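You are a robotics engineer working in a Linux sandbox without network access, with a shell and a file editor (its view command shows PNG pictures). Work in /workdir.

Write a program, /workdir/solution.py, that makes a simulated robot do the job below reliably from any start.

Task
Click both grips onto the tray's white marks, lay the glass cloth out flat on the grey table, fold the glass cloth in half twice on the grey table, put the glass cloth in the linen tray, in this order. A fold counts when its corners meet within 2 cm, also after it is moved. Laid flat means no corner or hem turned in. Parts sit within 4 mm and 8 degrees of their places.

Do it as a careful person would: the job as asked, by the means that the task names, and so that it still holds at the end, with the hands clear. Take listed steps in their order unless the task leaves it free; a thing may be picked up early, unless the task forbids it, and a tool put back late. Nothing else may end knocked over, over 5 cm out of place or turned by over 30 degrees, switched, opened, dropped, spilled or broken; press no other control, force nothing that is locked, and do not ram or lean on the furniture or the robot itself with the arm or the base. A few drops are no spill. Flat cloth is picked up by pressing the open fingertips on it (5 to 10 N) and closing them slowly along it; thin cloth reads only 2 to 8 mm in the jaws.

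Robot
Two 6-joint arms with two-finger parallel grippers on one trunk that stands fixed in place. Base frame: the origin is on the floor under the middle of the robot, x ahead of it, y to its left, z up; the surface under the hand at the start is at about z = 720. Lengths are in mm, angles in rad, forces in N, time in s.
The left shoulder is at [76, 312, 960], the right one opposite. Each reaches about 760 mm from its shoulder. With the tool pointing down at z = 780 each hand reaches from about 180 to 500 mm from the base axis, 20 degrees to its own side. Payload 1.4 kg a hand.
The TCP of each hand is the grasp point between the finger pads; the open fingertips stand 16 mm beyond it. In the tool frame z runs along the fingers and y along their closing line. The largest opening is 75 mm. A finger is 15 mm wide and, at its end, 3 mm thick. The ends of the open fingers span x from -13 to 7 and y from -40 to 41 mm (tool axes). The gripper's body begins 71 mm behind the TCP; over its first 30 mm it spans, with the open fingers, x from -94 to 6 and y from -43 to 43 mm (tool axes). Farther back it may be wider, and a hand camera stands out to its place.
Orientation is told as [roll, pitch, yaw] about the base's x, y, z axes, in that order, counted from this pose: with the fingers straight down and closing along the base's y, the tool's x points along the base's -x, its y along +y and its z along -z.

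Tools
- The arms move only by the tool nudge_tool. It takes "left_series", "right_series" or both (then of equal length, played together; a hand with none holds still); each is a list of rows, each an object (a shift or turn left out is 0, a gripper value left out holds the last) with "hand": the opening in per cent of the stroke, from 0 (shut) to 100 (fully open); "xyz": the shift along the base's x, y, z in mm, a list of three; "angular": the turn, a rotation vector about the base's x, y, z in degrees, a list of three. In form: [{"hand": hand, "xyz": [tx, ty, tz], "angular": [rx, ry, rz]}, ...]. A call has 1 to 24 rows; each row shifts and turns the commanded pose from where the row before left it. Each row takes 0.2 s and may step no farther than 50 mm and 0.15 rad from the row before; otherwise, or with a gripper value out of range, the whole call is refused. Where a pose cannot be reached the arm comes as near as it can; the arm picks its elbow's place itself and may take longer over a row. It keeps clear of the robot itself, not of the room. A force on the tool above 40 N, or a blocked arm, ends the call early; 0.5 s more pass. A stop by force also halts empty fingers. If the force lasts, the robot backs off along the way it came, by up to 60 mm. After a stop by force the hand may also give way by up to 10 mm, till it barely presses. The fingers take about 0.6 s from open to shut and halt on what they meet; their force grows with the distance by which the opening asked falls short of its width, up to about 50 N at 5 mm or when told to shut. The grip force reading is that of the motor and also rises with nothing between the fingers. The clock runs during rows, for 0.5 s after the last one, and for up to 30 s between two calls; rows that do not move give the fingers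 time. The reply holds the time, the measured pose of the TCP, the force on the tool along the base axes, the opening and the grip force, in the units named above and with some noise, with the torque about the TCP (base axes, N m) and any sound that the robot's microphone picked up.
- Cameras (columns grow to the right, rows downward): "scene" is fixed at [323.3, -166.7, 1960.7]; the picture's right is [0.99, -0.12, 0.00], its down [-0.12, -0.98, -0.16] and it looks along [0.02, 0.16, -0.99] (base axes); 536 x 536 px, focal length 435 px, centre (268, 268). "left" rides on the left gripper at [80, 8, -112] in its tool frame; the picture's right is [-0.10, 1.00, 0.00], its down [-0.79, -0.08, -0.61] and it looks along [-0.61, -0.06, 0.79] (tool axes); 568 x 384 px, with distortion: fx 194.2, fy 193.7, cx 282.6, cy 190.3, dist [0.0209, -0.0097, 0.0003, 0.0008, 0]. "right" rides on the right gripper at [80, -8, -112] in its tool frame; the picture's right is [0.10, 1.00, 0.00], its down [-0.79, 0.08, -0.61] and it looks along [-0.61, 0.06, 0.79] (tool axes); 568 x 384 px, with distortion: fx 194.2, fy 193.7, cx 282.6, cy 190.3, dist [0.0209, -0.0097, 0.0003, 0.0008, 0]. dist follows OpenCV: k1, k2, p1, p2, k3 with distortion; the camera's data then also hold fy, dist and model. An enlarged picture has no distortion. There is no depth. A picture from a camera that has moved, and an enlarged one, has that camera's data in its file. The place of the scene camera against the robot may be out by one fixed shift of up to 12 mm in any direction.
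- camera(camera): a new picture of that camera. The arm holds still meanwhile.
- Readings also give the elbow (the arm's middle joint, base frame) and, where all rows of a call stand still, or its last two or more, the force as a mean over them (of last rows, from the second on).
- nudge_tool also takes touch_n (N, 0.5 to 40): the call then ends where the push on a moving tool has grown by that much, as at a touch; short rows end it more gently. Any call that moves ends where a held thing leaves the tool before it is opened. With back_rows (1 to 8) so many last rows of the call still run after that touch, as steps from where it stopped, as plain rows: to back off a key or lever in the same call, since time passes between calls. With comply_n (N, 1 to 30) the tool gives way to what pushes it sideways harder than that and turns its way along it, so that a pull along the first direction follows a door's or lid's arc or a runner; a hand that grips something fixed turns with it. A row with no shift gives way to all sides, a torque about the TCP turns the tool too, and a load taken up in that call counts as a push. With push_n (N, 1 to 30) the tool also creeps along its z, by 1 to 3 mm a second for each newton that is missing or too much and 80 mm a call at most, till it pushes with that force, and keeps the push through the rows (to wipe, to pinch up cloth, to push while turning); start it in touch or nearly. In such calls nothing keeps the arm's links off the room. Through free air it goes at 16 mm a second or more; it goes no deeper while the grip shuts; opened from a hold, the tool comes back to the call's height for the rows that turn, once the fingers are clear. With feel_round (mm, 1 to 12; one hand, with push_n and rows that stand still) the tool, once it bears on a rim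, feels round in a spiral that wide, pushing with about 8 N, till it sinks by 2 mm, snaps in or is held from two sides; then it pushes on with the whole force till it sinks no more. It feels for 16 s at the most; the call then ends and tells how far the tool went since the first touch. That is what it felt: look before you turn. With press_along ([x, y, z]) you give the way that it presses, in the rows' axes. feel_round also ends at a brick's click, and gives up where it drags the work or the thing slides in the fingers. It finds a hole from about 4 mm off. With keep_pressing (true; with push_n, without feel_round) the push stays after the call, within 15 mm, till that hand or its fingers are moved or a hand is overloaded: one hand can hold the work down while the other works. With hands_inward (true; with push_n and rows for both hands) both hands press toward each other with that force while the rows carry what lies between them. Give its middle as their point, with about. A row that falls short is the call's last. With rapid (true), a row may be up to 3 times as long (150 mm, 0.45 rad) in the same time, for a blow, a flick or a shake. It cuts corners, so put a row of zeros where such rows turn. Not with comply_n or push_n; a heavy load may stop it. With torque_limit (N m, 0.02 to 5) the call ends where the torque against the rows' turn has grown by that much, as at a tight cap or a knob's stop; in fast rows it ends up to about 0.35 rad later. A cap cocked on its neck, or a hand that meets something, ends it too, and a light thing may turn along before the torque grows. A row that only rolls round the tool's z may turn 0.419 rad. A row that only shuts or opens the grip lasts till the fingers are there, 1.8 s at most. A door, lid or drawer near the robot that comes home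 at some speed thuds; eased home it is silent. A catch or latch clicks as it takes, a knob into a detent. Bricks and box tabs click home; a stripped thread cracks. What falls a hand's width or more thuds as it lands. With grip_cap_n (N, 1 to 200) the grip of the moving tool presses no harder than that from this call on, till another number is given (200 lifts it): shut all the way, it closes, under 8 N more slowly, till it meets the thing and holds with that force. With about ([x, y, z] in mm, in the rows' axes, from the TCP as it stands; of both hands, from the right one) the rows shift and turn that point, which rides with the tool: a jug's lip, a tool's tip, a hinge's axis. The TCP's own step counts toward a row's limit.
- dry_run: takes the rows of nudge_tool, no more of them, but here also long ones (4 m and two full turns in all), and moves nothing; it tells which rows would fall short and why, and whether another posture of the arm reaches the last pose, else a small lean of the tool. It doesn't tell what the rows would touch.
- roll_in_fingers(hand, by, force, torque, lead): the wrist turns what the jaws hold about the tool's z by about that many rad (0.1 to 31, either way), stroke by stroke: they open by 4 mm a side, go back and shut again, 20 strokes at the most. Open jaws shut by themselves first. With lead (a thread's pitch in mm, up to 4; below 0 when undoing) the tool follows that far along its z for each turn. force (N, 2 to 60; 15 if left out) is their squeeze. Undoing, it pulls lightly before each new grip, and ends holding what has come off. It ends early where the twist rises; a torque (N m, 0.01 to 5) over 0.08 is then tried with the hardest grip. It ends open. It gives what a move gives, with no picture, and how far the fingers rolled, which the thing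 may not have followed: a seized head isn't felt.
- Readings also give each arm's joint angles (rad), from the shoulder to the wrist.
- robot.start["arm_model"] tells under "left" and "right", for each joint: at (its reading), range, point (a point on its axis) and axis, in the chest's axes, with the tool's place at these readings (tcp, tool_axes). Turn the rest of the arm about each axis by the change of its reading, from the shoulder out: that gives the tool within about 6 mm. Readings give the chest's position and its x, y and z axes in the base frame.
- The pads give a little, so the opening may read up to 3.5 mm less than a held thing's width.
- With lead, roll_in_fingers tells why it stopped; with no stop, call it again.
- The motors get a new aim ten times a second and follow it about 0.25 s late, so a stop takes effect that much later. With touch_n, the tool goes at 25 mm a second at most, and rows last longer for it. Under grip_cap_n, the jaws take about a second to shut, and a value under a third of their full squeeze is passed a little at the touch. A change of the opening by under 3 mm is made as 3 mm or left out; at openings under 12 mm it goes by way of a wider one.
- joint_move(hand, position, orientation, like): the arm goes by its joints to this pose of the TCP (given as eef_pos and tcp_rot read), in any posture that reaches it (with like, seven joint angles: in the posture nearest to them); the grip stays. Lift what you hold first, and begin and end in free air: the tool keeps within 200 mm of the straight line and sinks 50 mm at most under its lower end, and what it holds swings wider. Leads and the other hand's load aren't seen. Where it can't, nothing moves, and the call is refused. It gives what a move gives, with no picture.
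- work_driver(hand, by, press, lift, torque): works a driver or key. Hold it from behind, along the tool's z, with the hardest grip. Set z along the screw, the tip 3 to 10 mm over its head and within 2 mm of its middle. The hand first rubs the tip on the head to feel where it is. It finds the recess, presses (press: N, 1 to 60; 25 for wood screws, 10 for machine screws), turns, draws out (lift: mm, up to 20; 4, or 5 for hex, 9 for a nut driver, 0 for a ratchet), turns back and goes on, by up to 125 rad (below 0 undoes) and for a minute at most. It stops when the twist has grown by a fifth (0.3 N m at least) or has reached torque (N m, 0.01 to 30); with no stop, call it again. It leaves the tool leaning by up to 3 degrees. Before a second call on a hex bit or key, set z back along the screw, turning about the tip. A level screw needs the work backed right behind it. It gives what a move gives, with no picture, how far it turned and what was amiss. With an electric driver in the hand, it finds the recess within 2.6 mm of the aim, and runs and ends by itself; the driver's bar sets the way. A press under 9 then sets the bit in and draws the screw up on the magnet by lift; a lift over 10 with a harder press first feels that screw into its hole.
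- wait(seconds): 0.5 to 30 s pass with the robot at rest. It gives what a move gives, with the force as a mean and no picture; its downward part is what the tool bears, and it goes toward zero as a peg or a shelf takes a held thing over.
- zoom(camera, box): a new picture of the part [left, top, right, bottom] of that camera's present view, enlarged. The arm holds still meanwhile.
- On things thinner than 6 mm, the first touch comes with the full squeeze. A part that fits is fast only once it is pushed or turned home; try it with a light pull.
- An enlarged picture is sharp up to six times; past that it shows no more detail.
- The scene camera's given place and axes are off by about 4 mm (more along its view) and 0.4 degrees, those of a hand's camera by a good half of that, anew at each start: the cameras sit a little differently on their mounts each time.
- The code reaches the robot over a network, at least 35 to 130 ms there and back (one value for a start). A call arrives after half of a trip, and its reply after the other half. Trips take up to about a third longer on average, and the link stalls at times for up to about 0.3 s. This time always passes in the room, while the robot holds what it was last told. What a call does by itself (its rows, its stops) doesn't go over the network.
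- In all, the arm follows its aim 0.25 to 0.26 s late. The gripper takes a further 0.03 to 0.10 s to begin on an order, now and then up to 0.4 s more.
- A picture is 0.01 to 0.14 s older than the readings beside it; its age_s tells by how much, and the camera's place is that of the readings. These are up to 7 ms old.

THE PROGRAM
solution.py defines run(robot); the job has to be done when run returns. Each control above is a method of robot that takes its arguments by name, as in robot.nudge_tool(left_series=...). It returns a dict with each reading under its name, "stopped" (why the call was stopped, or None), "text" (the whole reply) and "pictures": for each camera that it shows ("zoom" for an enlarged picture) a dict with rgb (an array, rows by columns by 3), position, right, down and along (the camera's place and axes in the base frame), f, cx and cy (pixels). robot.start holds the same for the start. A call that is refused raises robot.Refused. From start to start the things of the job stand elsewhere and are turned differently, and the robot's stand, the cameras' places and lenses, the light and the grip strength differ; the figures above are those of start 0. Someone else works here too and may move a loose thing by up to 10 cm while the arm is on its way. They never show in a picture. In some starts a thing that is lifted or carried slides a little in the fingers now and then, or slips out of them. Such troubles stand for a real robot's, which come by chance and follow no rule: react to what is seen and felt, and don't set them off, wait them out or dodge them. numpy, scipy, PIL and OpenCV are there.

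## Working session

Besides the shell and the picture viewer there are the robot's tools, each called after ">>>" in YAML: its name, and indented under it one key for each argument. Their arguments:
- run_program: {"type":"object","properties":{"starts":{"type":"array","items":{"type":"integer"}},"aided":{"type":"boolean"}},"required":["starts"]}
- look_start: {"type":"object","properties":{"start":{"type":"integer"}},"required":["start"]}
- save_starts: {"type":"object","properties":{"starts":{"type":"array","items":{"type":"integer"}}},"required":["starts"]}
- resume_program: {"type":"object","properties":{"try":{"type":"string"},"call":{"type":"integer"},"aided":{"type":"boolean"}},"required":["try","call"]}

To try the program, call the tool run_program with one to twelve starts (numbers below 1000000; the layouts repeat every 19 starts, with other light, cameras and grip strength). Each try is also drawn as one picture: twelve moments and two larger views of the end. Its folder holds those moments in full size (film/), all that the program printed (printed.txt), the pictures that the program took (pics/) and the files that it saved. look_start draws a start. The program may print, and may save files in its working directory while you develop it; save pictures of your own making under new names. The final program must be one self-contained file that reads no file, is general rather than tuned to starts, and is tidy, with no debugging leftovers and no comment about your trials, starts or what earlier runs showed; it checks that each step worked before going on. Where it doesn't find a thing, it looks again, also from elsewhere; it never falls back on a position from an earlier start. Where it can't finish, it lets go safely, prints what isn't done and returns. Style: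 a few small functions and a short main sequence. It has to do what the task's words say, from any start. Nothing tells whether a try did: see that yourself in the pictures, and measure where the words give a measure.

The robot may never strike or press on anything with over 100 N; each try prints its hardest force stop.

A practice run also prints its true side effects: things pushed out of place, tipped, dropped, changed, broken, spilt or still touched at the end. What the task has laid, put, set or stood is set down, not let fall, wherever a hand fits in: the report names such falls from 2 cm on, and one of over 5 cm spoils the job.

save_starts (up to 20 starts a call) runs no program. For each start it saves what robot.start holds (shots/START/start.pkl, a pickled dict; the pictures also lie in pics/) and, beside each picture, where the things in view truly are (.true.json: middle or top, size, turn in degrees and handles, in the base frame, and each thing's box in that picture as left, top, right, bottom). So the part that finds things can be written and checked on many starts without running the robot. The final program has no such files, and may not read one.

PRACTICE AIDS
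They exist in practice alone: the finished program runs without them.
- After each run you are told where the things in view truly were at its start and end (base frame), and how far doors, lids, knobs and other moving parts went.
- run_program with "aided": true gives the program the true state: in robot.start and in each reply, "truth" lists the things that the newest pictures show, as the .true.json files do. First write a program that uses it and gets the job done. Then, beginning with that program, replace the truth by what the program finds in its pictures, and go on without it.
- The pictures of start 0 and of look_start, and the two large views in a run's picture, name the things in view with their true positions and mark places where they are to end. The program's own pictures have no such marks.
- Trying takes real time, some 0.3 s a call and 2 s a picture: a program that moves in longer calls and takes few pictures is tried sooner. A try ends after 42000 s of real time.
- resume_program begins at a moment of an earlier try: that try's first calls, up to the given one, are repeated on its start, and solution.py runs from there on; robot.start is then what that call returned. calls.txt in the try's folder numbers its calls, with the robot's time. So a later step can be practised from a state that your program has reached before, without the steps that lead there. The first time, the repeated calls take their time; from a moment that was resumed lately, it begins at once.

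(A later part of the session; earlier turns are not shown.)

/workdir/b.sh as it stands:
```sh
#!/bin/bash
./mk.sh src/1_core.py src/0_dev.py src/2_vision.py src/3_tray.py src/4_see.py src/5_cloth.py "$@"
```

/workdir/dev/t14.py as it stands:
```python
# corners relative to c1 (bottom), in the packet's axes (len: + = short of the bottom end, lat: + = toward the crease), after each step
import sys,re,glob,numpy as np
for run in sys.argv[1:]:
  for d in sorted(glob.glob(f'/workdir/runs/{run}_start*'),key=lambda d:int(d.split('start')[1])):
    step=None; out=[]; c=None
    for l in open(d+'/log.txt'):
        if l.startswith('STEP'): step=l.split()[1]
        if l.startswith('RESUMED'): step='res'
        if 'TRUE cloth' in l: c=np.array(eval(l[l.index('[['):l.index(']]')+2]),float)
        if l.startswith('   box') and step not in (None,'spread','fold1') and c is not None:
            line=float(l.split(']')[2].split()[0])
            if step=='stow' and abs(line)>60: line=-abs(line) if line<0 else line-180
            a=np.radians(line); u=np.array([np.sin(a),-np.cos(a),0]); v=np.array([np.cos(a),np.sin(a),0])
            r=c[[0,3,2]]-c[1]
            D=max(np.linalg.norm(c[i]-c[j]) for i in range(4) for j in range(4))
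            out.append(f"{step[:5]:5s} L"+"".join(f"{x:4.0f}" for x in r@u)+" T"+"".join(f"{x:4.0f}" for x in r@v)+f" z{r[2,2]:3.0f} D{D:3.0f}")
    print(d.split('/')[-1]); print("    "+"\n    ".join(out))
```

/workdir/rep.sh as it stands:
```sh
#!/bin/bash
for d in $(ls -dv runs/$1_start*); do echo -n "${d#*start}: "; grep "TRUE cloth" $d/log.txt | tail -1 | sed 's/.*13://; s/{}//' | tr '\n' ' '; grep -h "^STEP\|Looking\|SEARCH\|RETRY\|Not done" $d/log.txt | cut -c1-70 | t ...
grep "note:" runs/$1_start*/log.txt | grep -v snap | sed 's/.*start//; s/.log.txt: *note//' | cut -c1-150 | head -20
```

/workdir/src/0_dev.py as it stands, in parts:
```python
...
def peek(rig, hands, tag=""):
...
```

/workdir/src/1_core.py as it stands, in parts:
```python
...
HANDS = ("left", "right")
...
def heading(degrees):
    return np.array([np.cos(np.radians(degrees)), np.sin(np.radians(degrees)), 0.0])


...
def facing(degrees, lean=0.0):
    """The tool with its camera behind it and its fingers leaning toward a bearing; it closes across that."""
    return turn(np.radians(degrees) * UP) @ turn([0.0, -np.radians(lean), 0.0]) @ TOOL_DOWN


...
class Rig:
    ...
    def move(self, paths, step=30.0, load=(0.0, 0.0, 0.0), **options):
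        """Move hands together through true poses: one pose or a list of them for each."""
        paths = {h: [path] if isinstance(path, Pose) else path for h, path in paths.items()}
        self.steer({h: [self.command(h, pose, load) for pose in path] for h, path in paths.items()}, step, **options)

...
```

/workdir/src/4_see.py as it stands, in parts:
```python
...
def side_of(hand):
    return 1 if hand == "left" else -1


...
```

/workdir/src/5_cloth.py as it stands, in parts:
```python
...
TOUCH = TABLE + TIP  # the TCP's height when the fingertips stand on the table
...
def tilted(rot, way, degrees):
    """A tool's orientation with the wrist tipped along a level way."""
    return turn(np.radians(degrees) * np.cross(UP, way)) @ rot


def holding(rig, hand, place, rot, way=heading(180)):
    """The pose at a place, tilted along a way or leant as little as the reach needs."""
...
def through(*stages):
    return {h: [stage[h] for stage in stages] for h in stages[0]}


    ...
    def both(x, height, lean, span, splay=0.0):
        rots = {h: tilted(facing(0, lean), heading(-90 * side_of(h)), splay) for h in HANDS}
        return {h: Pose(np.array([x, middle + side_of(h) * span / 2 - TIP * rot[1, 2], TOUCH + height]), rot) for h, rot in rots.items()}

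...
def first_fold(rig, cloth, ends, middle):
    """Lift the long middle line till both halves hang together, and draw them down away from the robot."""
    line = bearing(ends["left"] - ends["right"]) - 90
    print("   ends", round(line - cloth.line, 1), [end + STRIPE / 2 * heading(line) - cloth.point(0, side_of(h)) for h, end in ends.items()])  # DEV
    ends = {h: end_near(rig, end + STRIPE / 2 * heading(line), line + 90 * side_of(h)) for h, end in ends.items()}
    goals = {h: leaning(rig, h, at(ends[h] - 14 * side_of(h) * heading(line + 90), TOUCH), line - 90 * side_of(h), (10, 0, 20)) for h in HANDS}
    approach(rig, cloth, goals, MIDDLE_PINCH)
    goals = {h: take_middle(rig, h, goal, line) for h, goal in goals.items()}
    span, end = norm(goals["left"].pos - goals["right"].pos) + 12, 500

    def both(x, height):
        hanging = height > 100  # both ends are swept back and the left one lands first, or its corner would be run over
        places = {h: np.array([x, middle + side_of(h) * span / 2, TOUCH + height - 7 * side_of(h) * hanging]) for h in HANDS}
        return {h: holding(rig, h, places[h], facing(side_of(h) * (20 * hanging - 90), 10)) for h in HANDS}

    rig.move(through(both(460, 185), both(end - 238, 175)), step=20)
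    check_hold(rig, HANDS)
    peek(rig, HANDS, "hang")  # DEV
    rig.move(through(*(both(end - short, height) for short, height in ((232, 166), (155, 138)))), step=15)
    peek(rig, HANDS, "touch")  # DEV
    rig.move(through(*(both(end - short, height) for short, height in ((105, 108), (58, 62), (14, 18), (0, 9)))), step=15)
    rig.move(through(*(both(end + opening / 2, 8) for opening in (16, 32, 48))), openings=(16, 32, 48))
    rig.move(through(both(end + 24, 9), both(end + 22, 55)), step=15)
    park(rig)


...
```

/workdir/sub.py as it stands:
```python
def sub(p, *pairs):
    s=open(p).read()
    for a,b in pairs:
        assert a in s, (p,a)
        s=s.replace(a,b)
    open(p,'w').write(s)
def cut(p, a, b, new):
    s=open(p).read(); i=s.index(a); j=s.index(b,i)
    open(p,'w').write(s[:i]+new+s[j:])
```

```bash
cd /workdir && cp -r src src_old20 && python3 - <<'E'
from sub import sub
sub('src/5_cloth.py',
('''    def both(x, height):
        hanging = height > 100  # both ends are swept back and the left one lands first, or its corner would be run over
        places = {h: np.array([x, middle + side_of(h) * span / 2, TOUCH + height - 7 * side_of(h) * hanging]) for h in HANDS}
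        return {h: holding(rig, h, places[h], facing(side_of(h) * (20 * hanging - 90), 10)) for h in HANDS}
''','''    def both(x, height, tilt=0):
        hanging = height > 100  # both ends are swept back and the left one lands first, or its corner would be run over
        places = {h: np.array([x, middle + side_of(h) * span / 2, TOUCH + height - 7 * side_of(h) * hanging]) for h in HANDS}
        return {h: holding(rig, h, places[h], tilted(facing(side_of(h) * (20 * hanging - 90), 10), heading(0), tilt)) for h in HANDS}
'''),
('''    rig.move(through(*(both(end - short, height) for short, height in ((232, 166), (155, 138)))), step=15)
    peek(rig, HANDS, "touch")  # DEV
    rig.move(through(*(both(end - short, height) for short, height in ((105, 108), (58, 62), (14, 18), (0, 9)))), step=15)
''','''    wipe = ((238, 175), (232, 166), (155, 138), (125, 137))  # with the wrists tipped ahead, the table wipes the hanging corners together
    rig.move(through(*(both(end - short, height, 25) for short, height in wipe)), step=15)
    peek(rig, HANDS, "touch")  # DEV
    rig.move(through(both(end - 85, 108, 25), both(end - 42, 62, 15), both(end - 10, 18), both(end, 9)), step=15)
'''))
E
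./b.sh src/6_main.py && cat src/1_core.py
```

```text
built
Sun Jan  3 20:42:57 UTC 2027
"""Click two grips onto a tray, spread a glass cloth, fold it twice and lay it in the tray.

All places are in the frame of the scene camera's picture. The hand cameras are matched against what
that picture shows, and a running estimate of the arms' joint errors turns such places into commands.
"""
import copy
from collections import namedtuple
from contextlib import suppress
from itertools import product

import cv2
import numpy as np
from scipy import ndimage
from scipy.spatial import cKDTree
from scipy.spatial.transform import Rotation

np.set_printoptions(precision=1, suppress=True, linewidth=170)  # DEV
HANDS = ("left", "right")
UP = np.array([0.0, 0.0, 1.0])
TOOL_DOWN = np.diag([-1.0, 1.0, -1.0])
TABLE = 720.0
TIP = 16.5  # from the TCP down to where the fingertips touch
STROKE = 75.0
TRUNK = 238.0  # how far ahead an upright wrist has to stay to clear the robot
JOINT_STIFFNESS = np.array([70.0, 70.0, 70.0, 8.7, 8.7, 8.7])  # N m per rad

Pose = namedtuple("Pose", "pos rot")
norm = np.linalg.norm


class Trouble(Exception):
    """A step did not go as planned."""


# ---------------------------------------------------------------- geometry

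def unit(vector):
    return np.asarray(vector, float) / (norm(vector) + 1e-12)


def turn(rotation_vector):
    return cv2.Rodrigues(np.asarray(rotation_vector, float))[0]


def turn_between(start, end):
    return Rotation.from_matrix(end @ start.T).as_rotvec()


def heading(degrees):
    return np.array([np.cos(np.radians(degrees)), np.sin(np.radians(degrees)), 0.0])


def bearing(vector):
    return np.degrees(np.arctan2(vector[1], vector[0]))


def wrap(degrees, period=360.0):
    return (degrees + period / 2) % period - period / 2


def at(place, z):
    return np.array([place[0], place[1], z], float)


def raised(pose, height):
    return Pose(pose.pos + height * UP, pose.rot)


def facing(degrees, lean=0.0):
    """The tool with its camera behind it and its fingers leaning toward a bearing; it closes across that."""
    return turn(np.radians(degrees) * UP) @ turn([0.0, -np.radians(lean), 0.0]) @ TOOL_DOWN


# ---------------------------------------------------------------- the robot

class Arm:
    """Kinematics of one arm."""

    def __init__(self, model, chest):
        self.real = [i for i, axis in enumerate(model["axis"]) if norm(axis) > 0.5]
        self.home = np.array(model["at"])[self.real]
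        self.low, self.high = np.array(model["range"])[self.real].T
        self.points = np.array(model["point"])[self.real] + chest
        self.axes = np.array([unit(model["axis"][i]) for i in self.real])
        self.tool = Pose(np.array(model["tcp"]) + chest, np.array(model["tool_axes"]).T)

    def forward(self, joints):
        """The tool's pose, and its shift and turn per rad of each joint."""
        rot, shift, points, axes = np.eye(3), np.zeros(3), [], []
        for axis, point, angle in zip(self.axes, self.points, joints - self.home):
            points.append(rot @ point + shift)
            axes.append(rot @ axis)
            step = turn(axis * angle)
            shift, rot = shift + rot @ (point - step @ point), rot @ step
        pose = Pose(rot @ self.tool.pos + shift, rot @ self.tool.rot)
        return pose, np.vstack([np.cross(axes, pose.pos - np.array(points)).T, np.array(axes).T])

    def solve(self, pose, margin=0.0):
        """The joint angles that come nearest to a pose, and whether they reach it."""
        low, high = self.low + margin * np.array([1, 1, 5, 1, 1, 1]), self.high - margin
        scale = np.repeat([1.0, 200.0], 3)
        joints = self.home.copy()
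        for _ in range(25):
            now, slopes = self.forward(joints)
            miss, slopes = scale * np.r_[pose.pos - now.pos, turn_between(now.rot, pose.rot)], scale[:, None] * slopes
            if norm(miss) < 0.3:
                return joints, True
            step = np.linalg.solve(slopes.T @ slopes + 30 * np.eye(6), slopes.T @ miss)
            joints = np.clip(joints + step * min(1.0, 0.5 / np.abs(step).max()), low, high)
        return joints, False


class Calibration:
    """A Kalman filter for both arms' joint errors and the scene camera's shift."""

    FIRST = np.radians([0.7, 0.7, 1.0, 2.5, 2.0, 2.5])
    DRIFT = np.radians([0.25, 0.25, 0.35, 0.9, 0.6, 0.6])
    SWUNG = np.radians([0.0, 0.0, 0.0, 3.5, 2.0, 1.0])  # the play in a wrist that has been swung far round

    def __init__(self):
        self.state = np.zeros(15)
        self.spread = np.diag(np.r_[self.FIRST, self.FIRST, 9.0, 9.0, 1.5] ** 2)
        self.posture = {}

    @staticmethod
    def effect(hand, slopes):
        blocks = [slopes * (hand == other) for other in HANDS]
        return np.hstack(blocks + [np.eye(6, 3)])

    def error(self, hand, slopes):
        return self.effect(hand, slopes) @ self.state

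    def doubt(self, hand, joints, slopes):
        """The covariance of the error at a new posture."""
        share = min(1.0, 0.1 + norm(joints - self.posture.get(hand, joints)))
        self.posture[hand] = joints
        own = np.arange(6) + 6 * HANDS.index(hand)
        self.spread[own, own] += share * self.DRIFT ** 2
        effect = self.effect(hand, slopes)
        return effect @ self.spread @ effect.T

    def loosened(self, hand, play):
        """A copy that allows for more play in a hand's joints."""
        other, own = copy.deepcopy(self), np.arange(6) + 6 * HANDS.index(hand)
        other.spread[own, own] += play ** 2
        return other

    def learn(self, hand, slopes, change, before, after):
        gain = self.spread @ self.effect(hand, slopes).T @ np.linalg.inv(before)
        self.state += gain @ change
        self.spread -= gain @ (before - after) @ gain.T


class Rig:
    """The robot with its commanded poses, its latest readings and its calibration."""

    def __init__(self, robot):
        self.robot, self.now = robot, robot.start
        RIG[:] = [self]  # DEV
        if "left_eef_pos" not in self.now:  # DEV
            self.now = robot.wait(seconds=0.5)  # DEV
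        if "scene" not in robot.start["pictures"]:  # DEV
            robot.start["pictures"]["scene"] = robot.camera(camera="scene")["pictures"]["scene"]  # DEV
        self.scene = View(robot.start["pictures"]["scene"])
        self.casts = {"scene": self.scene.cast * colour_cast(self.scene.sample(grid(at((480, -20), TABLE), (200, 380), step=2)))}
        self.arms = {h: Arm(robot.start["arm_model"][h], np.array(self.now["chest position"])) for h in HANDS}
        self.aim = {h: self.read(h) for h in HANDS}
        self.trim = {h: np.zeros(6) for h in HANDS}  # what the joints' sag and friction take from a command just now
        self.jolted = set()  # hands whose command is not known well since a stop
        self.mount = {h: np.zeros(3) for h in HANDS}  # how far each camera sits off its given place, in tool axes
        self.clicks = 0
        self.calibration = Calibration()

    def read(self, hand):
        rot = Rotation.from_euler("xyz", self.now[hand + "_tcp_rot"]).as_matrix() @ TOOL_DOWN
        return Pose(np.array(self.now[hand + "_eef_pos"]), rot)

    def joints(self, hand):
        return np.array(self.now[hand + "_joint angles"])[self.arms[hand].real]

    def width(self, hand):
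        return self.now[hand + "_grip_width"]

    def error(self, hand, joints):
        return self.calibration.error(hand, self.arms[hand].forward(joints)[1])

    def pose(self, hand):
        """Where the tool truly is, as far as is known."""
        read, error = self.read(hand), self.error(hand, self.joints(hand))
        return Pose(read.pos + error[:3], turn(error[3:]) @ read.rot)

    def command(self, hand, pose, load=(0.0, 0.0, 0.0)):
        """The command that brings the tool truly to a pose, also where a load (N) acts on its fingertips."""
        arm = self.arms[hand]
        slopes = arm.forward(arm.solve(pose)[0])[1]
        torques = slopes.T @ np.r_[load, np.cross(-TIP * UP, load)] / 1000
        change = self.trim[hand] - self.calibration.error(hand, slopes) - slopes @ (torques / JOINT_STIFFNESS)
        return Pose(pose.pos + change[:3], turn(change[3:]) @ pose.rot)

    def reaches(self, hand, pose, load=(0.0, 0.0, 0.0)):
        goal = self.command(hand, pose, load)
        overhang = 42 * max(0.0, -goal.rot[0, 0]) + 105 * min(goal.rot[0, 2], 0.55)
        beside = abs((goal.pos + goal.rot @ (94, 0, -112))[1]) > 520  # the camera is past the trunk's end
        return (beside or goal.pos[0] - overhang > TRUNK) and self.arms[hand].solve(goal, 0.08)[1]

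    def play(self, rows, **options):
        """Send rows; a refusal, a stop, a slip or a row that falls short is trouble."""
        for first in range(0, len(next(iter(rows.values()))), 24):
            try:
                self.now = self.robot.nudge_tool(**{h + "_series": r[first:first + 24] for h, r in rows.items()}, **options)
            except self.robot.Refused as refusal:
                self.now = {**self.now, "stopped": f"refused: {refusal}", "text": ""}
            notes(self.now)  # DEV
            self.clicks += any(line.startswith("heard") and ("snap" in line or "click" in line) for line in self.now["text"].splitlines())
            if self.now["stopped"] or "out of reach" in self.now["text"]:
                self.aim.update({h: self.read(h) for h in rows})
                self.jolted.update(rows)
                raise Trouble(self.now["stopped"] or "a place is out of reach")

    def steer(self, paths, step=30.0, openings=(), **options):
        """Play paths of commanded poses, at most step mm a row, with an opening of the jaws for each pose if given."""
        rows = {h: [] for h in paths}
        for index, goals in enumerate(zip(*paths.values())):
            legs = {h: (goal.pos - self.aim[h].pos, turn_between(self.aim[h].rot, goal.rot)) for h, goal in zip(paths, goals)}
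            count = int(max(max(norm(shift) / step, norm(spin) / min(0.14, 0.006 * step)) for shift, spin in legs.values())) + 1
            jaws = {"hand": 100 * openings[index] / STROKE} if len(openings) else {}
            for hand, (shift, spin) in legs.items():
                rows[hand] += [{"xyz": (shift / count).tolist(), "angular": np.degrees(spin / count).tolist(), **jaws}] * count
            self.aim.update(zip(paths, goals))
        self.play(rows, **options)

    def move(self, paths, step=30.0, load=(0.0, 0.0, 0.0), **options):
        """Move hands together through true poses: one pose or a list of them for each."""
        paths = {h: [path] if isinstance(path, Pose) else path for h, path in paths.items()}
        self.steer({h: [self.command(h, pose, load) for pose in path] for h, path in paths.items()}, step, **options)

    def travel(self, goals):
        """Move hands through free air the way that their joints turn, rising or sinking evenly."""
        paths = {}
        for hand, goal in goals.items():
            arm, start = self.arms[hand], self.pose(hand)
            self.trim[hand] = np.zeros(6)
            if hand in self.jolted:
                self.jolted.remove(hand)
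                self.aim[hand] = self.read(hand)
            first, last = arm.solve(start)[0], arm.solve(goal)[0]
            between = {share: arm.forward(first + share * (last - first))[0] for share in (0.25, 0.5, 0.75)}
            paths[hand] = [Pose(at(pose.pos, start.pos[2] + share * (goal.pos - start.pos)[2]), pose.rot) for share, pose in between.items()] + [goal]
        self.move(paths, step=48)

    def settle(self, goals, within=1.0, tries=4):
        """Go to poses in free air and work off what the soft joints fall short of them."""
        self.move(goals, step=15)
        for _ in range(tries):
            misses = {h: np.r_[goal.pos - self.pose(h).pos, turn_between(self.pose(h).rot, goal.rot)] for h, goal in goals.items()}
            if all(norm(miss[:3]) < within and norm(miss[3:]) < 0.009 * within for miss in misses.values()):
                return
            for hand, miss in misses.items():
                self.trim[hand] += 0.9 * miss
            self.move(goals)

    def press(self, goals, force):
        """Bear down on what the tools rest on at these poses, without skidding."""
        self.move(goals, step=7, load=force * UP)

    def rests_at(self, hand, goal, fingers=2):
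        """Correct the calibration by a tool that rests at a goal's height, and on two fingers at its slope; gives by how much it was off."""
        joints, pose = self.joints(hand), self.pose(hand)
        slopes = self.arms[hand].forward(joints)[1]
        before = self.calibration.doubt(hand, joints, slopes)
        felt = np.array([np.r_[UP, 0, 0, 0], np.r_[0, 0, 0, np.cross(pose.rot[:, 1], UP)]])
        miss = np.array([goal.pos[2] - pose.pos[2], goal.rot[2, 1] - pose.rot[2, 1]])
        gain = before @ felt.T @ np.linalg.inv(felt @ before @ felt.T + np.diag([0.4, 0.002 if fingers == 2 else 1.0]) ** 2)
        self.calibration.learn(hand, slopes, gain @ miss, before, before - gain @ felt @ before)
        return miss

    def unload(self, hands):
        """Take the push off the tools, so that they cannot spring forward."""
        with suppress(Trouble):
            self.steer({h: [raised(self.read(h), 2)] for h in hands}, step=20)

    def jaws(self, hands, *openings, **options):
        self.play({h: [{"hand": 100 * mm / STROKE} for mm in openings] for h in hands}, **options)

    def enlarge(self, camera, view, centre, half):
        """An enlarged picture of a square on the table, of which a view shows the whole."""
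        corners = view.pixels([at(centre, TABLE) + 1.2 * half * heading(angle) for angle in range(0, 360, 30)])
        size = np.array(view.image.shape[1::-1])
        span = int(min(np.ptp(corners, axis=0).max(), size.min()))
        left, top = np.clip(corners.mean(0) - span / 2, 0, size - span).astype(int).tolist()
        reply = self.robot.zoom(camera=camera, box=[left, top, left + span, top + span])
        self.truth = reply.get("truth")  # DEV
        return View(reply["pictures"]["zoom"], self.casts.get(camera))

    def look(self, centre, half):
        return self.enlarge("scene", self.scene, centre, half)

    def placed(self, hand, view):
        """A picture of a hand's camera, placed where that camera truly is."""
        read = self.read(hand)
        view = view.moved(read.pos, np.r_[read.rot @ self.mount[hand], 0, 0, 0])
        return view.moved(read.pos, self.error(hand, self.joints(hand)))

    def glance(self, hand):
        reply = self.robot.camera(camera=hand)
        self.truth = reply.get("truth")  # DEV
        return self.placed(hand, View(reply["pictures"][hand]))

    def peer(self, hand, centre, half):
        return self.placed(hand, self.enlarge(hand, self.glance(hand), centre, half))

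    def sight_fingers(self, hand):
        """Learn how a camera sits on its hand from where it shows the tip of the shut fingers."""
        self.jaws([hand], 0)
        view, pose, steps = self.glance(hand), self.pose(hand), np.arange(-12, 12.1, 0.25)
        tip, across = pose.pos + pose.rot @ [5.0, 0.0, 15.3], pose.rot[:, 1]
        down = np.cross(unit(tip - view.centre), across)
        light = view.sample(tip + steps[:, None, None] * down + steps[None, :, None] * across).max(-1)
        dark = biggest(light < np.sqrt(np.percentile(light, 2) * np.median(light)))
        top = np.argmax(dark.sum(1) > 8)
        end = dark[top + 6:top + 18]
        print("   fingers", hand, steps[top], (end * steps).sum() / end.sum(), end.sum() / 48)  # DEV
        if abs(steps[top]) < 7 and 3.5 < end.sum() / 48 < 6.5:
            self.mount[hand] -= (steps[top] * down + (end * steps).sum() / end.sum() * across) @ pose.rot

    def locate(self, hand, outline, colour, least=60):
        """Correct the calibration by matching a hand's picture to a known outline; gives the corrected picture."""
        view, pose, joints = self.glance(hand), self.pose(hand), self.joints(hand)
        places, normals = borders(colour(view.image))
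        clear = clear_of_fingers(view, pose, self.width(hand), places)
        slopes, (points, tangents) = self.arms[hand].forward(joints)[1], outline(view)

        def match(play):
            calibration = self.calibration.loosened(hand, play)
            before = calibration.doubt(hand, joints, slopes)
            change, after, fitted = align(places[clear], normals[clear], lambda change: drawn(view.moved(pose.pos, change), points, tangents), before)
            calibration.learn(hand, slopes, change, before, after)
            calibration.dev = (change, after, fitted, clear.sum(), before)  # DEV
            return fitted * (change @ np.linalg.solve(before, change) < 45), change, calibration

        strict, loose = match(0.0), match(2 * Calibration.FIRST)
        fitted, change, calibration = loose if loose[0] > 1.15 * strict[0] else strict
        show_fit(self, hand, view.moved(pose.pos, change), points, *calibration.dev)  # DEV
        if calibration is loose[2]: print("   LOOSE", strict[0], loose[0])  # DEV
        if fitted < least:
            raise Trouble("the hand camera does not see things where they were")
        self.calibration = calibration
        return view.moved(pose.pos, change)


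PARKED = {"left": Pose(np.array([170.0, 520.0, 960.0]), facing(30)), "right": Pose(np.array([130.0, -80.0, 1010.0]), facing(75, 14))}
LOOKOUT = {"right": Pose(np.array([310.0, -170.0, 1055.0]), facing(0, 15)), "left": Pose(np.array([310.0, 290.0, 1055.0]), facing(0, 15))}


def park(rig, hands=HANDS):
    """Take hands up and out of the scene camera's way."""
    poses = {h: rig.pose(h) for h in hands}
    with suppress(Trouble):
        rig.move({h: Pose(at(pose.pos, max(pose.pos[2], 830)), pose.rot) for h, pose in poses.items()}, step=40)
    rig.travel({h: PARKED[h] for h in hands})


def let_go(rig, hands):
    """Open hands where they are, and park them."""
    opening = max(40, *(rig.width(h) for h in hands))
    for _ in range(4):
        rig.unload(hands)
        with suppress(Trouble):
            rig.jaws(hands, opening)
        if min(rig.width(h) for h in hands) > opening - 5:
            break
    park(rig, hands)


def search(rig, find, *args):
    """Let a function find its thing with the scene camera or else with a hand's, from high over the table."""
    for hand, lookout in LOOKOUT.items():
        with suppress(Trouble):
            return find(rig.look, *args)
        print("   SEARCH", find.__name__, hand)  # DEV
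        rig.jaws([hand], STROKE)
        rig.travel({hand: lookout})
        view = rig.glance(hand)
        park(rig, [hand])
        with suppress(Trouble):
            return find(lambda centre, half: view, *args)
    return find(rig.look, *args)
```

>>> run_program:
  starts: [127,143,144,147,148,149,150,151,152,153,154,155]
  aided: true

```text
start 127: the program ran to its end; ended at 532 s after 540 calls; force stops 0; side effects: none; picture: runs/195_start127/film.png
truly, at the start (base frame, mm): linen tray middle [394.0, 358.0, 740.0], turned -94.0 degrees; tray grip middle [346.0, 382.0, 736.0], turned -94.0 degrees; tray grip middle [443.0, 335.0, 736.0], turned -94.0 degrees; glass cloth middle [439.0, -168.0, 738.0], its own corners [[384.0, -54.0, 721.0], [526.0, -78.0, 721.0], [432.0, -200.0, 743.0], [275.0, -260.0, 722.0]], 30% lying open; grey table top [547.0, 39.0, 720.0], turned -90.0 degrees; linen tray top [394.0, 358.0, 725.0], turned -4.0 degrees
truly, at the end (base frame, mm): linen tray middle [406.0, 368.0, 740.0], turned -91.0 degrees; tray grip middle [243.0, 372.0, 759.0], turned -91.0 degrees; tray grip middle [569.0, 365.0, 759.0], turned -91.0 degrees; glass cloth middle [421.0, 388.0, 729.0], its own corners [[542.0, 458.0, 728.0], [536.0, 455.0, 726.0], [547.0, 450.0, 733.0], [547.0, 453.0, 728.0]], 26% lying open; grey table top [547.0, 39.0, 720.0], turned -90.0 degrees; linen tray top [406.0, 368.0, 725.0], turned -1.0 degrees

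start 143: the program ran to its end; ended at 508 s after 519 calls; force stops 0; side effects: none; picture: runs/195_start143/film.png
truly, at the start (base frame, mm): linen tray middle [401.0, 353.0, 740.0], turned -92.0 degrees; tray grip middle [352.0, 375.0, 736.0], turned -92.0 degrees; tray grip middle [450.0, 331.0, 736.0], turned -92.0 degrees; glass cloth middle [439.0, -168.0, 738.0], its own corners [[384.0, -54.0, 721.0], [526.0, -78.0, 721.0], [432.0, -200.0, 743.0], [275.0, -260.0, 722.0]], 30% lying open; grey table top [547.0, 39.0, 720.0], turned -90.0 degrees; linen tray top [401.0, 353.0, 725.0], turned -2.0 degrees
truly, at the end (base frame, mm): linen tray middle [408.0, 360.0, 740.0], turned -90.0 degrees; tray grip middle [245.0, 360.0, 759.0], turned -90.0 degrees; tray grip middle [571.0, 360.0, 759.0], turned -90.0 degrees; glass cloth middle [430.0, 383.0, 728.0], its own corners [[544.0, 470.0, 727.0], [545.0, 465.0, 726.0], [537.0, 470.0, 731.0], [545.0, 472.0, 729.0]], 26% lying open; grey table top [547.0, 39.0, 720.0], turned -90.0 degrees; linen tray top [408.0, 360.0, 725.0], turned 0.0 degrees

start 144: the program ran to its end; ended at 619 s after 649 calls; force stops 0; side effects: none; picture: runs/195_start144/film.png
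truly, at the start (base frame, mm): linen tray middle [392.0, 298.0, 740.0], turned -86.0 degrees; tray grip middle [341.0, 314.0, 736.0], turned -86.0 degrees; tray grip middle [443.0, 281.0, 736.0], turned -86.0 degrees; glass cloth middle [439.0, -218.0, 738.0], its own corners [[384.0, -104.0, 721.0], [526.0, -128.0, 721.0], [432.0, -250.0, 743.0], [275.0, -310.0, 722.0]], 30% lying open; grey table top [547.0, -11.0, 720.0], turned -90.0 degrees; linen tray top [392.0, 298.0, 725.0], turned 4.0 degrees
truly, at the end (base frame, mm): linen tray middle [401.0, 306.0, 740.0], turned -84.0 degrees; tray grip middle [238.0, 289.0, 759.0], turned -85.0 degrees; tray grip middle [563.0, 322.0, 759.0], turned -85.0 degrees; glass cloth middle [411.0, 318.0, 728.0], its own corners [[524.0, 408.0, 728.0], [522.0, 402.0, 726.0], [521.0, 407.0, 731.0], [525.0, 408.0, 729.0]], 26% lying open; grey table top [547.0, -11.0, 720.0], turned -90.0 degrees; linen tray top [401.0, 306.0, 725.0], turned 6.0 degrees

start 147: the program ran to its end; ended at 528 s after 539 calls; force stops 0; side effects: none; picture: runs/195_start147/film.png
truly, at the start (base frame, mm): linen tray middle [449.0, 234.0, 740.0], turned -84.0 degrees; tray grip middle [398.0, 249.0, 736.0], turned -84.0 degrees; tray grip middle [501.0, 220.0, 736.0], turned -84.0 degrees; glass cloth middle [489.0, -268.0, 738.0], its own corners [[434.0, -154.0, 721.0], [576.0, -178.0, 721.0], [482.0, -300.0, 743.0], [325.0, -360.0, 722.0]], 30% lying open; grey table top [597.0, -61.0, 720.0], turned -90.0 degrees; linen tray top [449.0, 234.0, 725.0], turned 6.0 degrees
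truly, at the end (base frame, mm): linen tray middle [457.0, 244.0, 740.0], turned -81.0 degrees; tray grip middle [296.0, 219.0, 759.0], turned -81.0 degrees; tray grip middle [618.0, 268.0, 759.0], turned -81.0 degrees; glass cloth middle [465.0, 250.0, 729.0], its own corners [[564.0, 352.0, 727.0], [566.0, 345.0, 726.0], [560.0, 350.0, 732.0], [577.0, 322.0, 729.0]], 26% lying open; grey table top [597.0, -61.0, 720.0], turned -90.0 degrees; linen tray top [457.0, 244.0, 725.0], turned 9.0 degrees

start 148: the program ran to its end; ended at 523 s after 497 calls; force stops 0; side effects: none; picture: runs/195_start148/film.png
truly, at the start (base frame, mm): linen tray middle [442.0, 255.0, 740.0], turned -89.0 degrees; tray grip middle [392.0, 273.0, 736.0], turned -89.0 degrees; tray grip middle [493.0, 236.0, 736.0], turned -89.0 degrees; glass cloth middle [489.0, -268.0, 738.0], its own corners [[434.0, -154.0, 721.0], [576.0, -178.0, 721.0], [482.0, -300.0, 743.0], [325.0, -360.0, 722.0]], 30% lying open; grey table top [597.0, -61.0, 720.0], turned -90.0 degrees; linen tray top [442.0, 255.0, 725.0], turned 1.0 degrees
truly, at the end (base frame, mm): linen tray middle [447.0, 262.0, 740.0], turned -88.0 degrees; tray grip middle [284.0, 255.0, 759.0], turned -87.0 degrees; tray grip middle [610.0, 269.0, 759.0], turned -88.0 degrees; glass cloth middle [451.0, 273.0, 728.0], its own corners [[564.0, 362.0, 728.0], [563.0, 355.0, 726.0], [567.0, 356.0, 730.0], [569.0, 360.0, 728.0]], 26% lying open; grey table top [597.0, -61.0, 720.0], turned -90.0 degrees; linen tray top [447.0, 262.0, 725.0], turned 2.0 degrees

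start 149: the program ran to its end; ended at 520 s after 511 calls; force stops 0; side effects: none; picture: runs/195_start149/film.png
truly, at the start (base frame, mm): linen tray middle [400.0, 364.0, 740.0], turned -94.0 degrees; tray grip middle [352.0, 388.0, 736.0], turned -94.0 degrees; tray grip middle [448.0, 340.0, 736.0], turned -94.0 degrees; glass cloth middle [439.0, -168.0, 738.0], its own corners [[384.0, -54.0, 721.0], [526.0, -78.0, 721.0], [432.0, -200.0, 743.0], [275.0, -260.0, 722.0]], 30% lying open; grey table top [547.0, 39.0, 720.0], turned -90.0 degrees; linen tray top [400.0, 364.0, 725.0], turned -4.0 degrees
truly, at the end (base frame, mm): linen tray middle [407.0, 370.0, 740.0], turned -92.0 degrees; tray grip middle [244.0, 375.0, 759.0], turned -92.0 degrees; tray grip middle [570.0, 364.0, 759.0], turned -91.0 degrees; glass cloth middle [426.0, 389.0, 728.0], its own corners [[554.0, 457.0, 727.0], [553.0, 452.0, 726.0], [550.0, 456.0, 733.0], [553.0, 457.0, 729.0]], 26% lying open; grey table top [547.0, 39.0, 720.0], turned -90.0 degrees; linen tray top [407.0, 370.0, 725.0], turned -2.0 degrees

start 150: the program ran to its end; ended at 642 s after 600 calls; force stops 0; side effects: none; picture: runs/195_start150/film.png
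truly, at the start (base frame, mm): linen tray middle [397.0, 372.0, 740.0], turned -91.0 degrees; tray grip middle [348.0, 393.0, 736.0], turned -91.0 degrees; tray grip middle [447.0, 351.0, 736.0], turned -91.0 degrees; glass cloth middle [439.0, -168.0, 738.0], its own corners [[384.0, -54.0, 721.0], [526.0, -78.0, 721.0], [432.0, -200.0, 743.0], [275.0, -260.0, 722.0]], 30% lying open; grey table top [547.0, 39.0, 720.0], turned -90.0 degrees; linen tray top [397.0, 372.0, 725.0], turned -1.0 degrees
truly, at the end (base frame, mm): linen tray middle [621.0, 391.0, 740.0], turned -91.0 degrees; tray grip middle [458.0, 393.0, 759.0], turned -90.0 degrees; tray grip middle [784.0, 390.0, 759.0], turned -90.0 degrees; glass cloth middle [640.0, 425.0, 729.0], its own corners [[773.0, 476.0, 727.0], [764.0, 474.0, 726.0], [774.0, 475.0, 731.0], [779.0, 477.0, 728.0]], 26% lying open; grey table top [547.0, 39.0, 720.0], turned -90.0 degrees; linen tray top [621.0, 391.0, 725.0], turned -1.0 degrees
FAILED putting the tray back in its place the tray would not slide

start 151: the program ran to its end; ended at 539 s after 518 calls; force stops 0; side effects: none; picture: runs/195_start151/film.png
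truly, at the start (base frame, mm): linen tray middle [442.0, 273.0, 740.0], turned -90.0 degrees; tray grip middle [392.0, 293.0, 736.0], turned -90.0 degrees; tray grip middle [492.0, 253.0, 736.0], turned -90.0 degrees; glass cloth middle [489.0, -268.0, 738.0], its own corners [[434.0, -154.0, 721.0], [576.0, -178.0, 721.0], [482.0, -300.0, 743.0], [325.0, -360.0, 722.0]], 30% lying open; grey table top [597.0, -61.0, 720.0], turned -90.0 degrees; linen tray top [442.0, 273.0, 725.0], turned 0.0 degrees
truly, at the end (base frame, mm): linen tray middle [448.0, 280.0, 740.0], turned -88.0 degrees; tray grip middle [285.0, 275.0, 759.0], turned -88.0 degrees; tray grip middle [611.0, 285.0, 759.0], turned -88.0 degrees; glass cloth middle [461.0, 287.0, 728.0], its own corners [[579.0, 372.0, 727.0], [578.0, 363.0, 726.0], [578.0, 367.0, 736.0], [581.0, 368.0, 728.0]], 26% lying open; grey table top [597.0, -61.0, 720.0], turned -90.0 degrees; linen tray top [448.0, 280.0, 725.0], turned 2.0 degrees

start 152: the program ran to its end; ended at 500 s after 490 calls; force stops 0; side effects: none; picture: runs/195_start152/film.png
truly, at the start (base frame, mm): linen tray middle [442.0, 261.0, 740.0], turned -90.0 degrees; tray grip middle [393.0, 281.0, 736.0], turned -90.0 degrees; tray grip middle [492.0, 241.0, 736.0], turned -90.0 degrees; glass cloth middle [489.0, -268.0, 738.0], its own corners [[434.0, -154.0, 721.0], [576.0, -178.0, 721.0], [482.0, -300.0, 743.0], [325.0, -360.0, 722.0]], 30% lying open; grey table top [597.0, -61.0, 720.0], turned -90.0 degrees; linen tray top [442.0, 261.0, 725.0], turned 0.0 degrees
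truly, at the end (base frame, mm): linen tray middle [451.0, 265.0, 740.0], turned -89.0 degrees; tray grip middle [288.0, 263.0, 759.0], turned -89.0 degrees; tray grip middle [614.0, 268.0, 759.0], turned -90.0 degrees; glass cloth middle [478.0, 273.0, 728.0], its own corners [[597.0, 355.0, 727.0], [597.0, 348.0, 726.0], [592.0, 353.0, 731.0], [597.0, 354.0, 729.0]], 25% lying open; grey table top [597.0, -61.0, 720.0], turned -90.0 degrees; linen tray top [451.0, 265.0, 725.0], turned 1.0 degrees

start 153: the program ran to its end; ended at 487 s after 495 calls; force stops 0; side effects: none; picture: runs/195_start153/film.png
truly, at the start (base frame, mm): linen tray middle [440.0, 248.0, 740.0], turned -91.0 degrees; tray grip middle [391.0, 270.0, 736.0], turned -91.0 degrees; tray grip middle [490.0, 227.0, 736.0], turned -91.0 degrees; glass cloth middle [489.0, -268.0, 738.0], its own corners [[434.0, -154.0, 721.0], [576.0, -178.0, 721.0], [482.0, -300.0, 743.0], [325.0, -360.0, 722.0]], 30% lying open; grey table top [597.0, -61.0, 720.0], turned -90.0 degrees; linen tray top [440.0, 248.0, 725.0], turned -1.0 degrees
truly, at the end (base frame, mm): linen tray middle [449.0, 255.0, 740.0], turned -89.0 degrees; tray grip middle [286.0, 253.0, 759.0], turned -90.0 degrees; tray grip middle [612.0, 258.0, 759.0], turned -89.0 degrees; glass cloth middle [474.0, 256.0, 729.0], its own corners [[596.0, 333.0, 726.0], [597.0, 320.0, 726.0], [590.0, 335.0, 732.0], [595.0, 335.0, 727.0]], 26% lying open; grey table top [597.0, -61.0, 720.0], turned -90.0 degrees; linen tray top [449.0, 255.0, 725.0], turned 1.0 degrees

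start 154: the program ran to its end; ended at 576 s after 590 calls; force stops 0; side effects: none; picture: runs/195_start154/film.png
truly, at the start (base frame, mm): linen tray middle [405.0, 291.0, 740.0], turned -80.0 degrees; tray grip middle [352.0, 303.0, 736.0], turned -80.0 degrees; tray grip middle [457.0, 280.0, 736.0], turned -80.0 degrees; glass cloth middle [439.0, -218.0, 738.0], its own corners [[384.0, -104.0, 721.0], [526.0, -128.0, 721.0], [432.0, -250.0, 743.0], [275.0, -310.0, 722.0]], 30% lying open; grey table top [547.0, -11.0, 720.0], turned -90.0 degrees; linen tray top [405.0, 291.0, 725.0], turned 10.0 degrees
truly, at the end (base frame, mm): linen tray middle [414.0, 301.0, 740.0], turned -78.0 degrees; tray grip middle [255.0, 267.0, 759.0], turned -78.0 degrees; tray grip middle [574.0, 335.0, 759.0], turned -78.0 degrees; glass cloth middle [421.0, 316.0, 728.0], its own corners [[523.0, 419.0, 728.0], [520.0, 415.0, 726.0], [521.0, 415.0, 730.0], [526.0, 415.0, 728.0]], 26% lying open; grey table top [547.0, -11.0, 720.0], turned -90.0 degrees; linen tray top [414.0, 301.0, 725.0], turned 12.0 degrees

start 155: the program ran to its end; ended at 490 s after 484 calls; force stops 0; side effects: none; picture: runs/195_start155/film.png
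truly, at the start (base frame, mm): linen tray middle [454.0, 299.0, 740.0], turned -93.0 degrees; tray grip middle [405.0, 321.0, 736.0], turned -93.0 degrees; tray grip middle [503.0, 276.0, 736.0], turned -93.0 degrees; glass cloth middle [489.0, -218.0, 738.0], its own corners [[434.0, -104.0, 721.0], [576.0, -128.0, 721.0], [482.0, -250.0, 743.0], [325.0, -310.0, 722.0]], 30% lying open; grey table top [597.0, -11.0, 720.0], turned -90.0 degrees; linen tray top [454.0, 299.0, 725.0], turned -3.0 degrees
truly, at the end (base frame, mm): linen tray middle [455.0, 304.0, 740.0], turned -93.0 degrees; tray grip middle [293.0, 312.0, 759.0], turned -93.0 degrees; tray grip middle [618.0, 296.0, 759.0], turned -93.0 degrees; glass cloth middle [456.0, 318.0, 728.0], its own corners [[589.0, 376.0, 727.0], [584.0, 372.0, 726.0], [584.0, 375.0, 731.0], [588.0, 377.0, 729.0]], 26% lying open; grey table top [597.0, -11.0, 720.0], turned -90.0 degrees; linen tray top [455.0, 304.0, 725.0], turned -3.0 degrees
```

```bash
cd /workdir; ./rep.sh 195; python3 dev/t14.py 195
```

```text
127:  [ 7.  14.   5.8  7.1 10.7 11.4]  spread spread fold1 fold2 unroll uncurl slide stow home 
143:  [ 5.2 10.7  8.5  3.   8.1  7.6]  spread spread fold1 fold2 uncurl slide stow home 
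144:  [6.6 7.1 4.6 1.4 4.4 7.3]  spread spread fold1 fold2 uncurl slide stow home 
147:  [ 7.3  9.8 32.9 32.8  6.7 25.7]  spread spread fold1 fold2 unroll unroll uncurl slide stow home 
148:  [7.3 5.7 4.9 5.4 7.  8.1]  spread spread fold1 fold2 uncurl slide stow home 
149:  [5.2 8.6 5.1 2.2 7.3 5.8]  spread spread fold1 fold2 uncurl slide stow home 
150:  [ 9.3 11.2  6.2  6.2  4.2 15.4]  spread spread fold1 fold2 uncurl slide stow home Looking again: the fingers did not get hold. Looking again: the fingers did not get hold. Looking again: the fingers did not get hold. Looking again: the fingers did not get hold. Looking again: the fingers did not get hold. Not done: putting the tray back in its place (the tray would not slide 
151:  [ 9.1 10.8  8.6  4.6 10.3  6.2]  spread spread fold1 fold2 unroll uncurl slide stow home 
152:  [7.1 8.7 5.5 2.2 6.7 6.7]  spread spread fold1 fold2 uncurl slide stow home 
153:  [13.  17.6  7.1  2.4  8.7 15.2]  spread spread fold1 fold2 uncurl slide stow home 
154:  [5.4 4.1 5.4 5.  4.9 6.3]  spread spread fold1 fold2 unroll uncurl slide stow home 
155:  [6.5 5.8 4.9 2.4 6.5 7.1]  spread spread fold1 fold2 uncurl slide stow home 
143: 351.1 ['stopped in row 3 (right hand): the held thing left the tool; the commanded pose is now the measured one']
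195_start127
    fold2 L  -5  37  54 T  -7  -4   2 z 13 D 61
    unrol L  -5 -10  -6 T  -7  -4   2 z  5 D 11
    uncur L  -5 -15 -14 T  -6  -3  -1 z  3 D 15
    slide L  -5 -15 -14 T  -7  -3  -1 z  3 D 16
    stow  L  -5 -10 -11 T  -6  -1   3 z  7 D 14
195_start143
    fold2 L   1  -1   7 T  -7  -8  -7 z  7 D 12
    uncur L   1  -5  -3 T  -7  -8  -6 z  5 D 10
    slide L   0  -5  -4 T  -7  -7  -5 z  6 D  9
    stow  L   2   0   8 T  -6  -9  -8 z  5 D 12
195_start144
    fold2 L  -5  -7  -2 T  -7  -3   2 z  7 D 11
    uncur L  -6  -9 -11 T  -6  -3   1 z  4 D 12
    slide L  -5  -9 -10 T  -6  -3   1 z  2 D 10
    stow  L  -3  -3   0 T  -7  -7  -6 z  5 D  8
195_start147
    fold2 L  -1  43  86 T -10  16  39 z  8 D100
    unrol L  -2  24  43 T  -9  19  31 z 33 D 67
    unrol L  -2  -7  -4 T  -9  17  13 z 10 D 27
    uncur L  -1  -9  -7 T  -9  16  11 z  4 D 26
    slide L  -1 -10 -12 T  -9  22   3 z  2 D 32
    stow  L  -0  -6   5 T  -9  22  -8 z  6 D 32
195_start148
    fold2 L  -5 -12 -10 T  -7  -1   6 z  4 D 14
    uncur L  -7 -15 -14 T  -6  -1   5 z  3 D 15
    slide L  -6 -12 -14 T  -7  -1   4 z -2 D 15
    stow  L  -2  -6  -4 T  -7  -6  -2 z  4 D  9
195_start149
    fold2 L  -4  -3   1 T  -7  -5  -2 z  5 D  8
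    uncur L  -5  -5   1 T  -6  -4  -3 z  6 D  8
    slide L  -4  -5  -4 T  -7  -4  -3 z  8 D 11
    stow  L   0   1   4 T  -8  -7  -6 z  7 D 10
195_start150
    fold2 L  -4  -2  -0 T  -6  -4   1 z  5 D  9
    uncur L  -6  -4  -3 T  -5  -3   1 z  5 D  8
    slide L  -4  -5  -7 T  -5  -3   1 z  4 D 10
    stow  L  -9 -15 -14 T  -3  -6  -2 z  4 D 16
195_start151
    fold2 L  -4  31  57 T  -8  -1   7 z 14 D 64
    unrol L  -5 -10  -6 T  -8  -4   3 z 18 D 19
    uncur L  -6 -15 -16 T  -8  -3   2 z  6 D 17
    slide L  -6 -14 -16 T  -7  -2   2 z  2 D 16
    stow  L  -1  -2   1 T -10  -8  -7 z 10 D 12
195_start152
    fold2 L  -4  -5  -1 T  -7  -3   4 z  5 D 12
    uncur L  -5  -8  -9 T  -7  -3   3 z  4 D 11
    slide L  -4  -7  -9 T  -7  -3   3 z  2 D 12
    stow  L  -1  -1   4 T  -8  -9  -8 z  4 D 10
195_start153
    fold2 L  -3  -4   2 T -18 -17 -10 z  7 D 18
    uncur L  -0  -3   1 T -17 -16 -12 z  6 D 17
    slide L  -1  -4  -2 T -16 -16 -12 z  8 D 16
    stow  L   1   2   7 T -13 -16 -16 z  6 D 18
195_start154
    fold2 L  -3  42  58 T  -6   1   6 z 10 D 62
    unrol L  -4  -7  -3 T  -7  -1   2 z  5 D 10
    uncur L  -4  -9  -7 T  -6  -0   3 z  4 D 10
    slide L  -4  -8  -7 T  -5   1   3 z  2 D  9
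    stow  L  -4  -6  -1 T  -4  -0  -1 z  4 D  6
195_start155
    fold2 L  -4  -3   1 T  -7  -6  -1 z  5 D  8
    uncur L  -6  -4  -2 T  -6  -6  -3 z  5 D  9
    slide L  -5  -4  -4 T  -6  -5  -1 z  4 D  9
    stow  L  -5  -4  -0 T  -6  -7  -5 z  5 D  8
```

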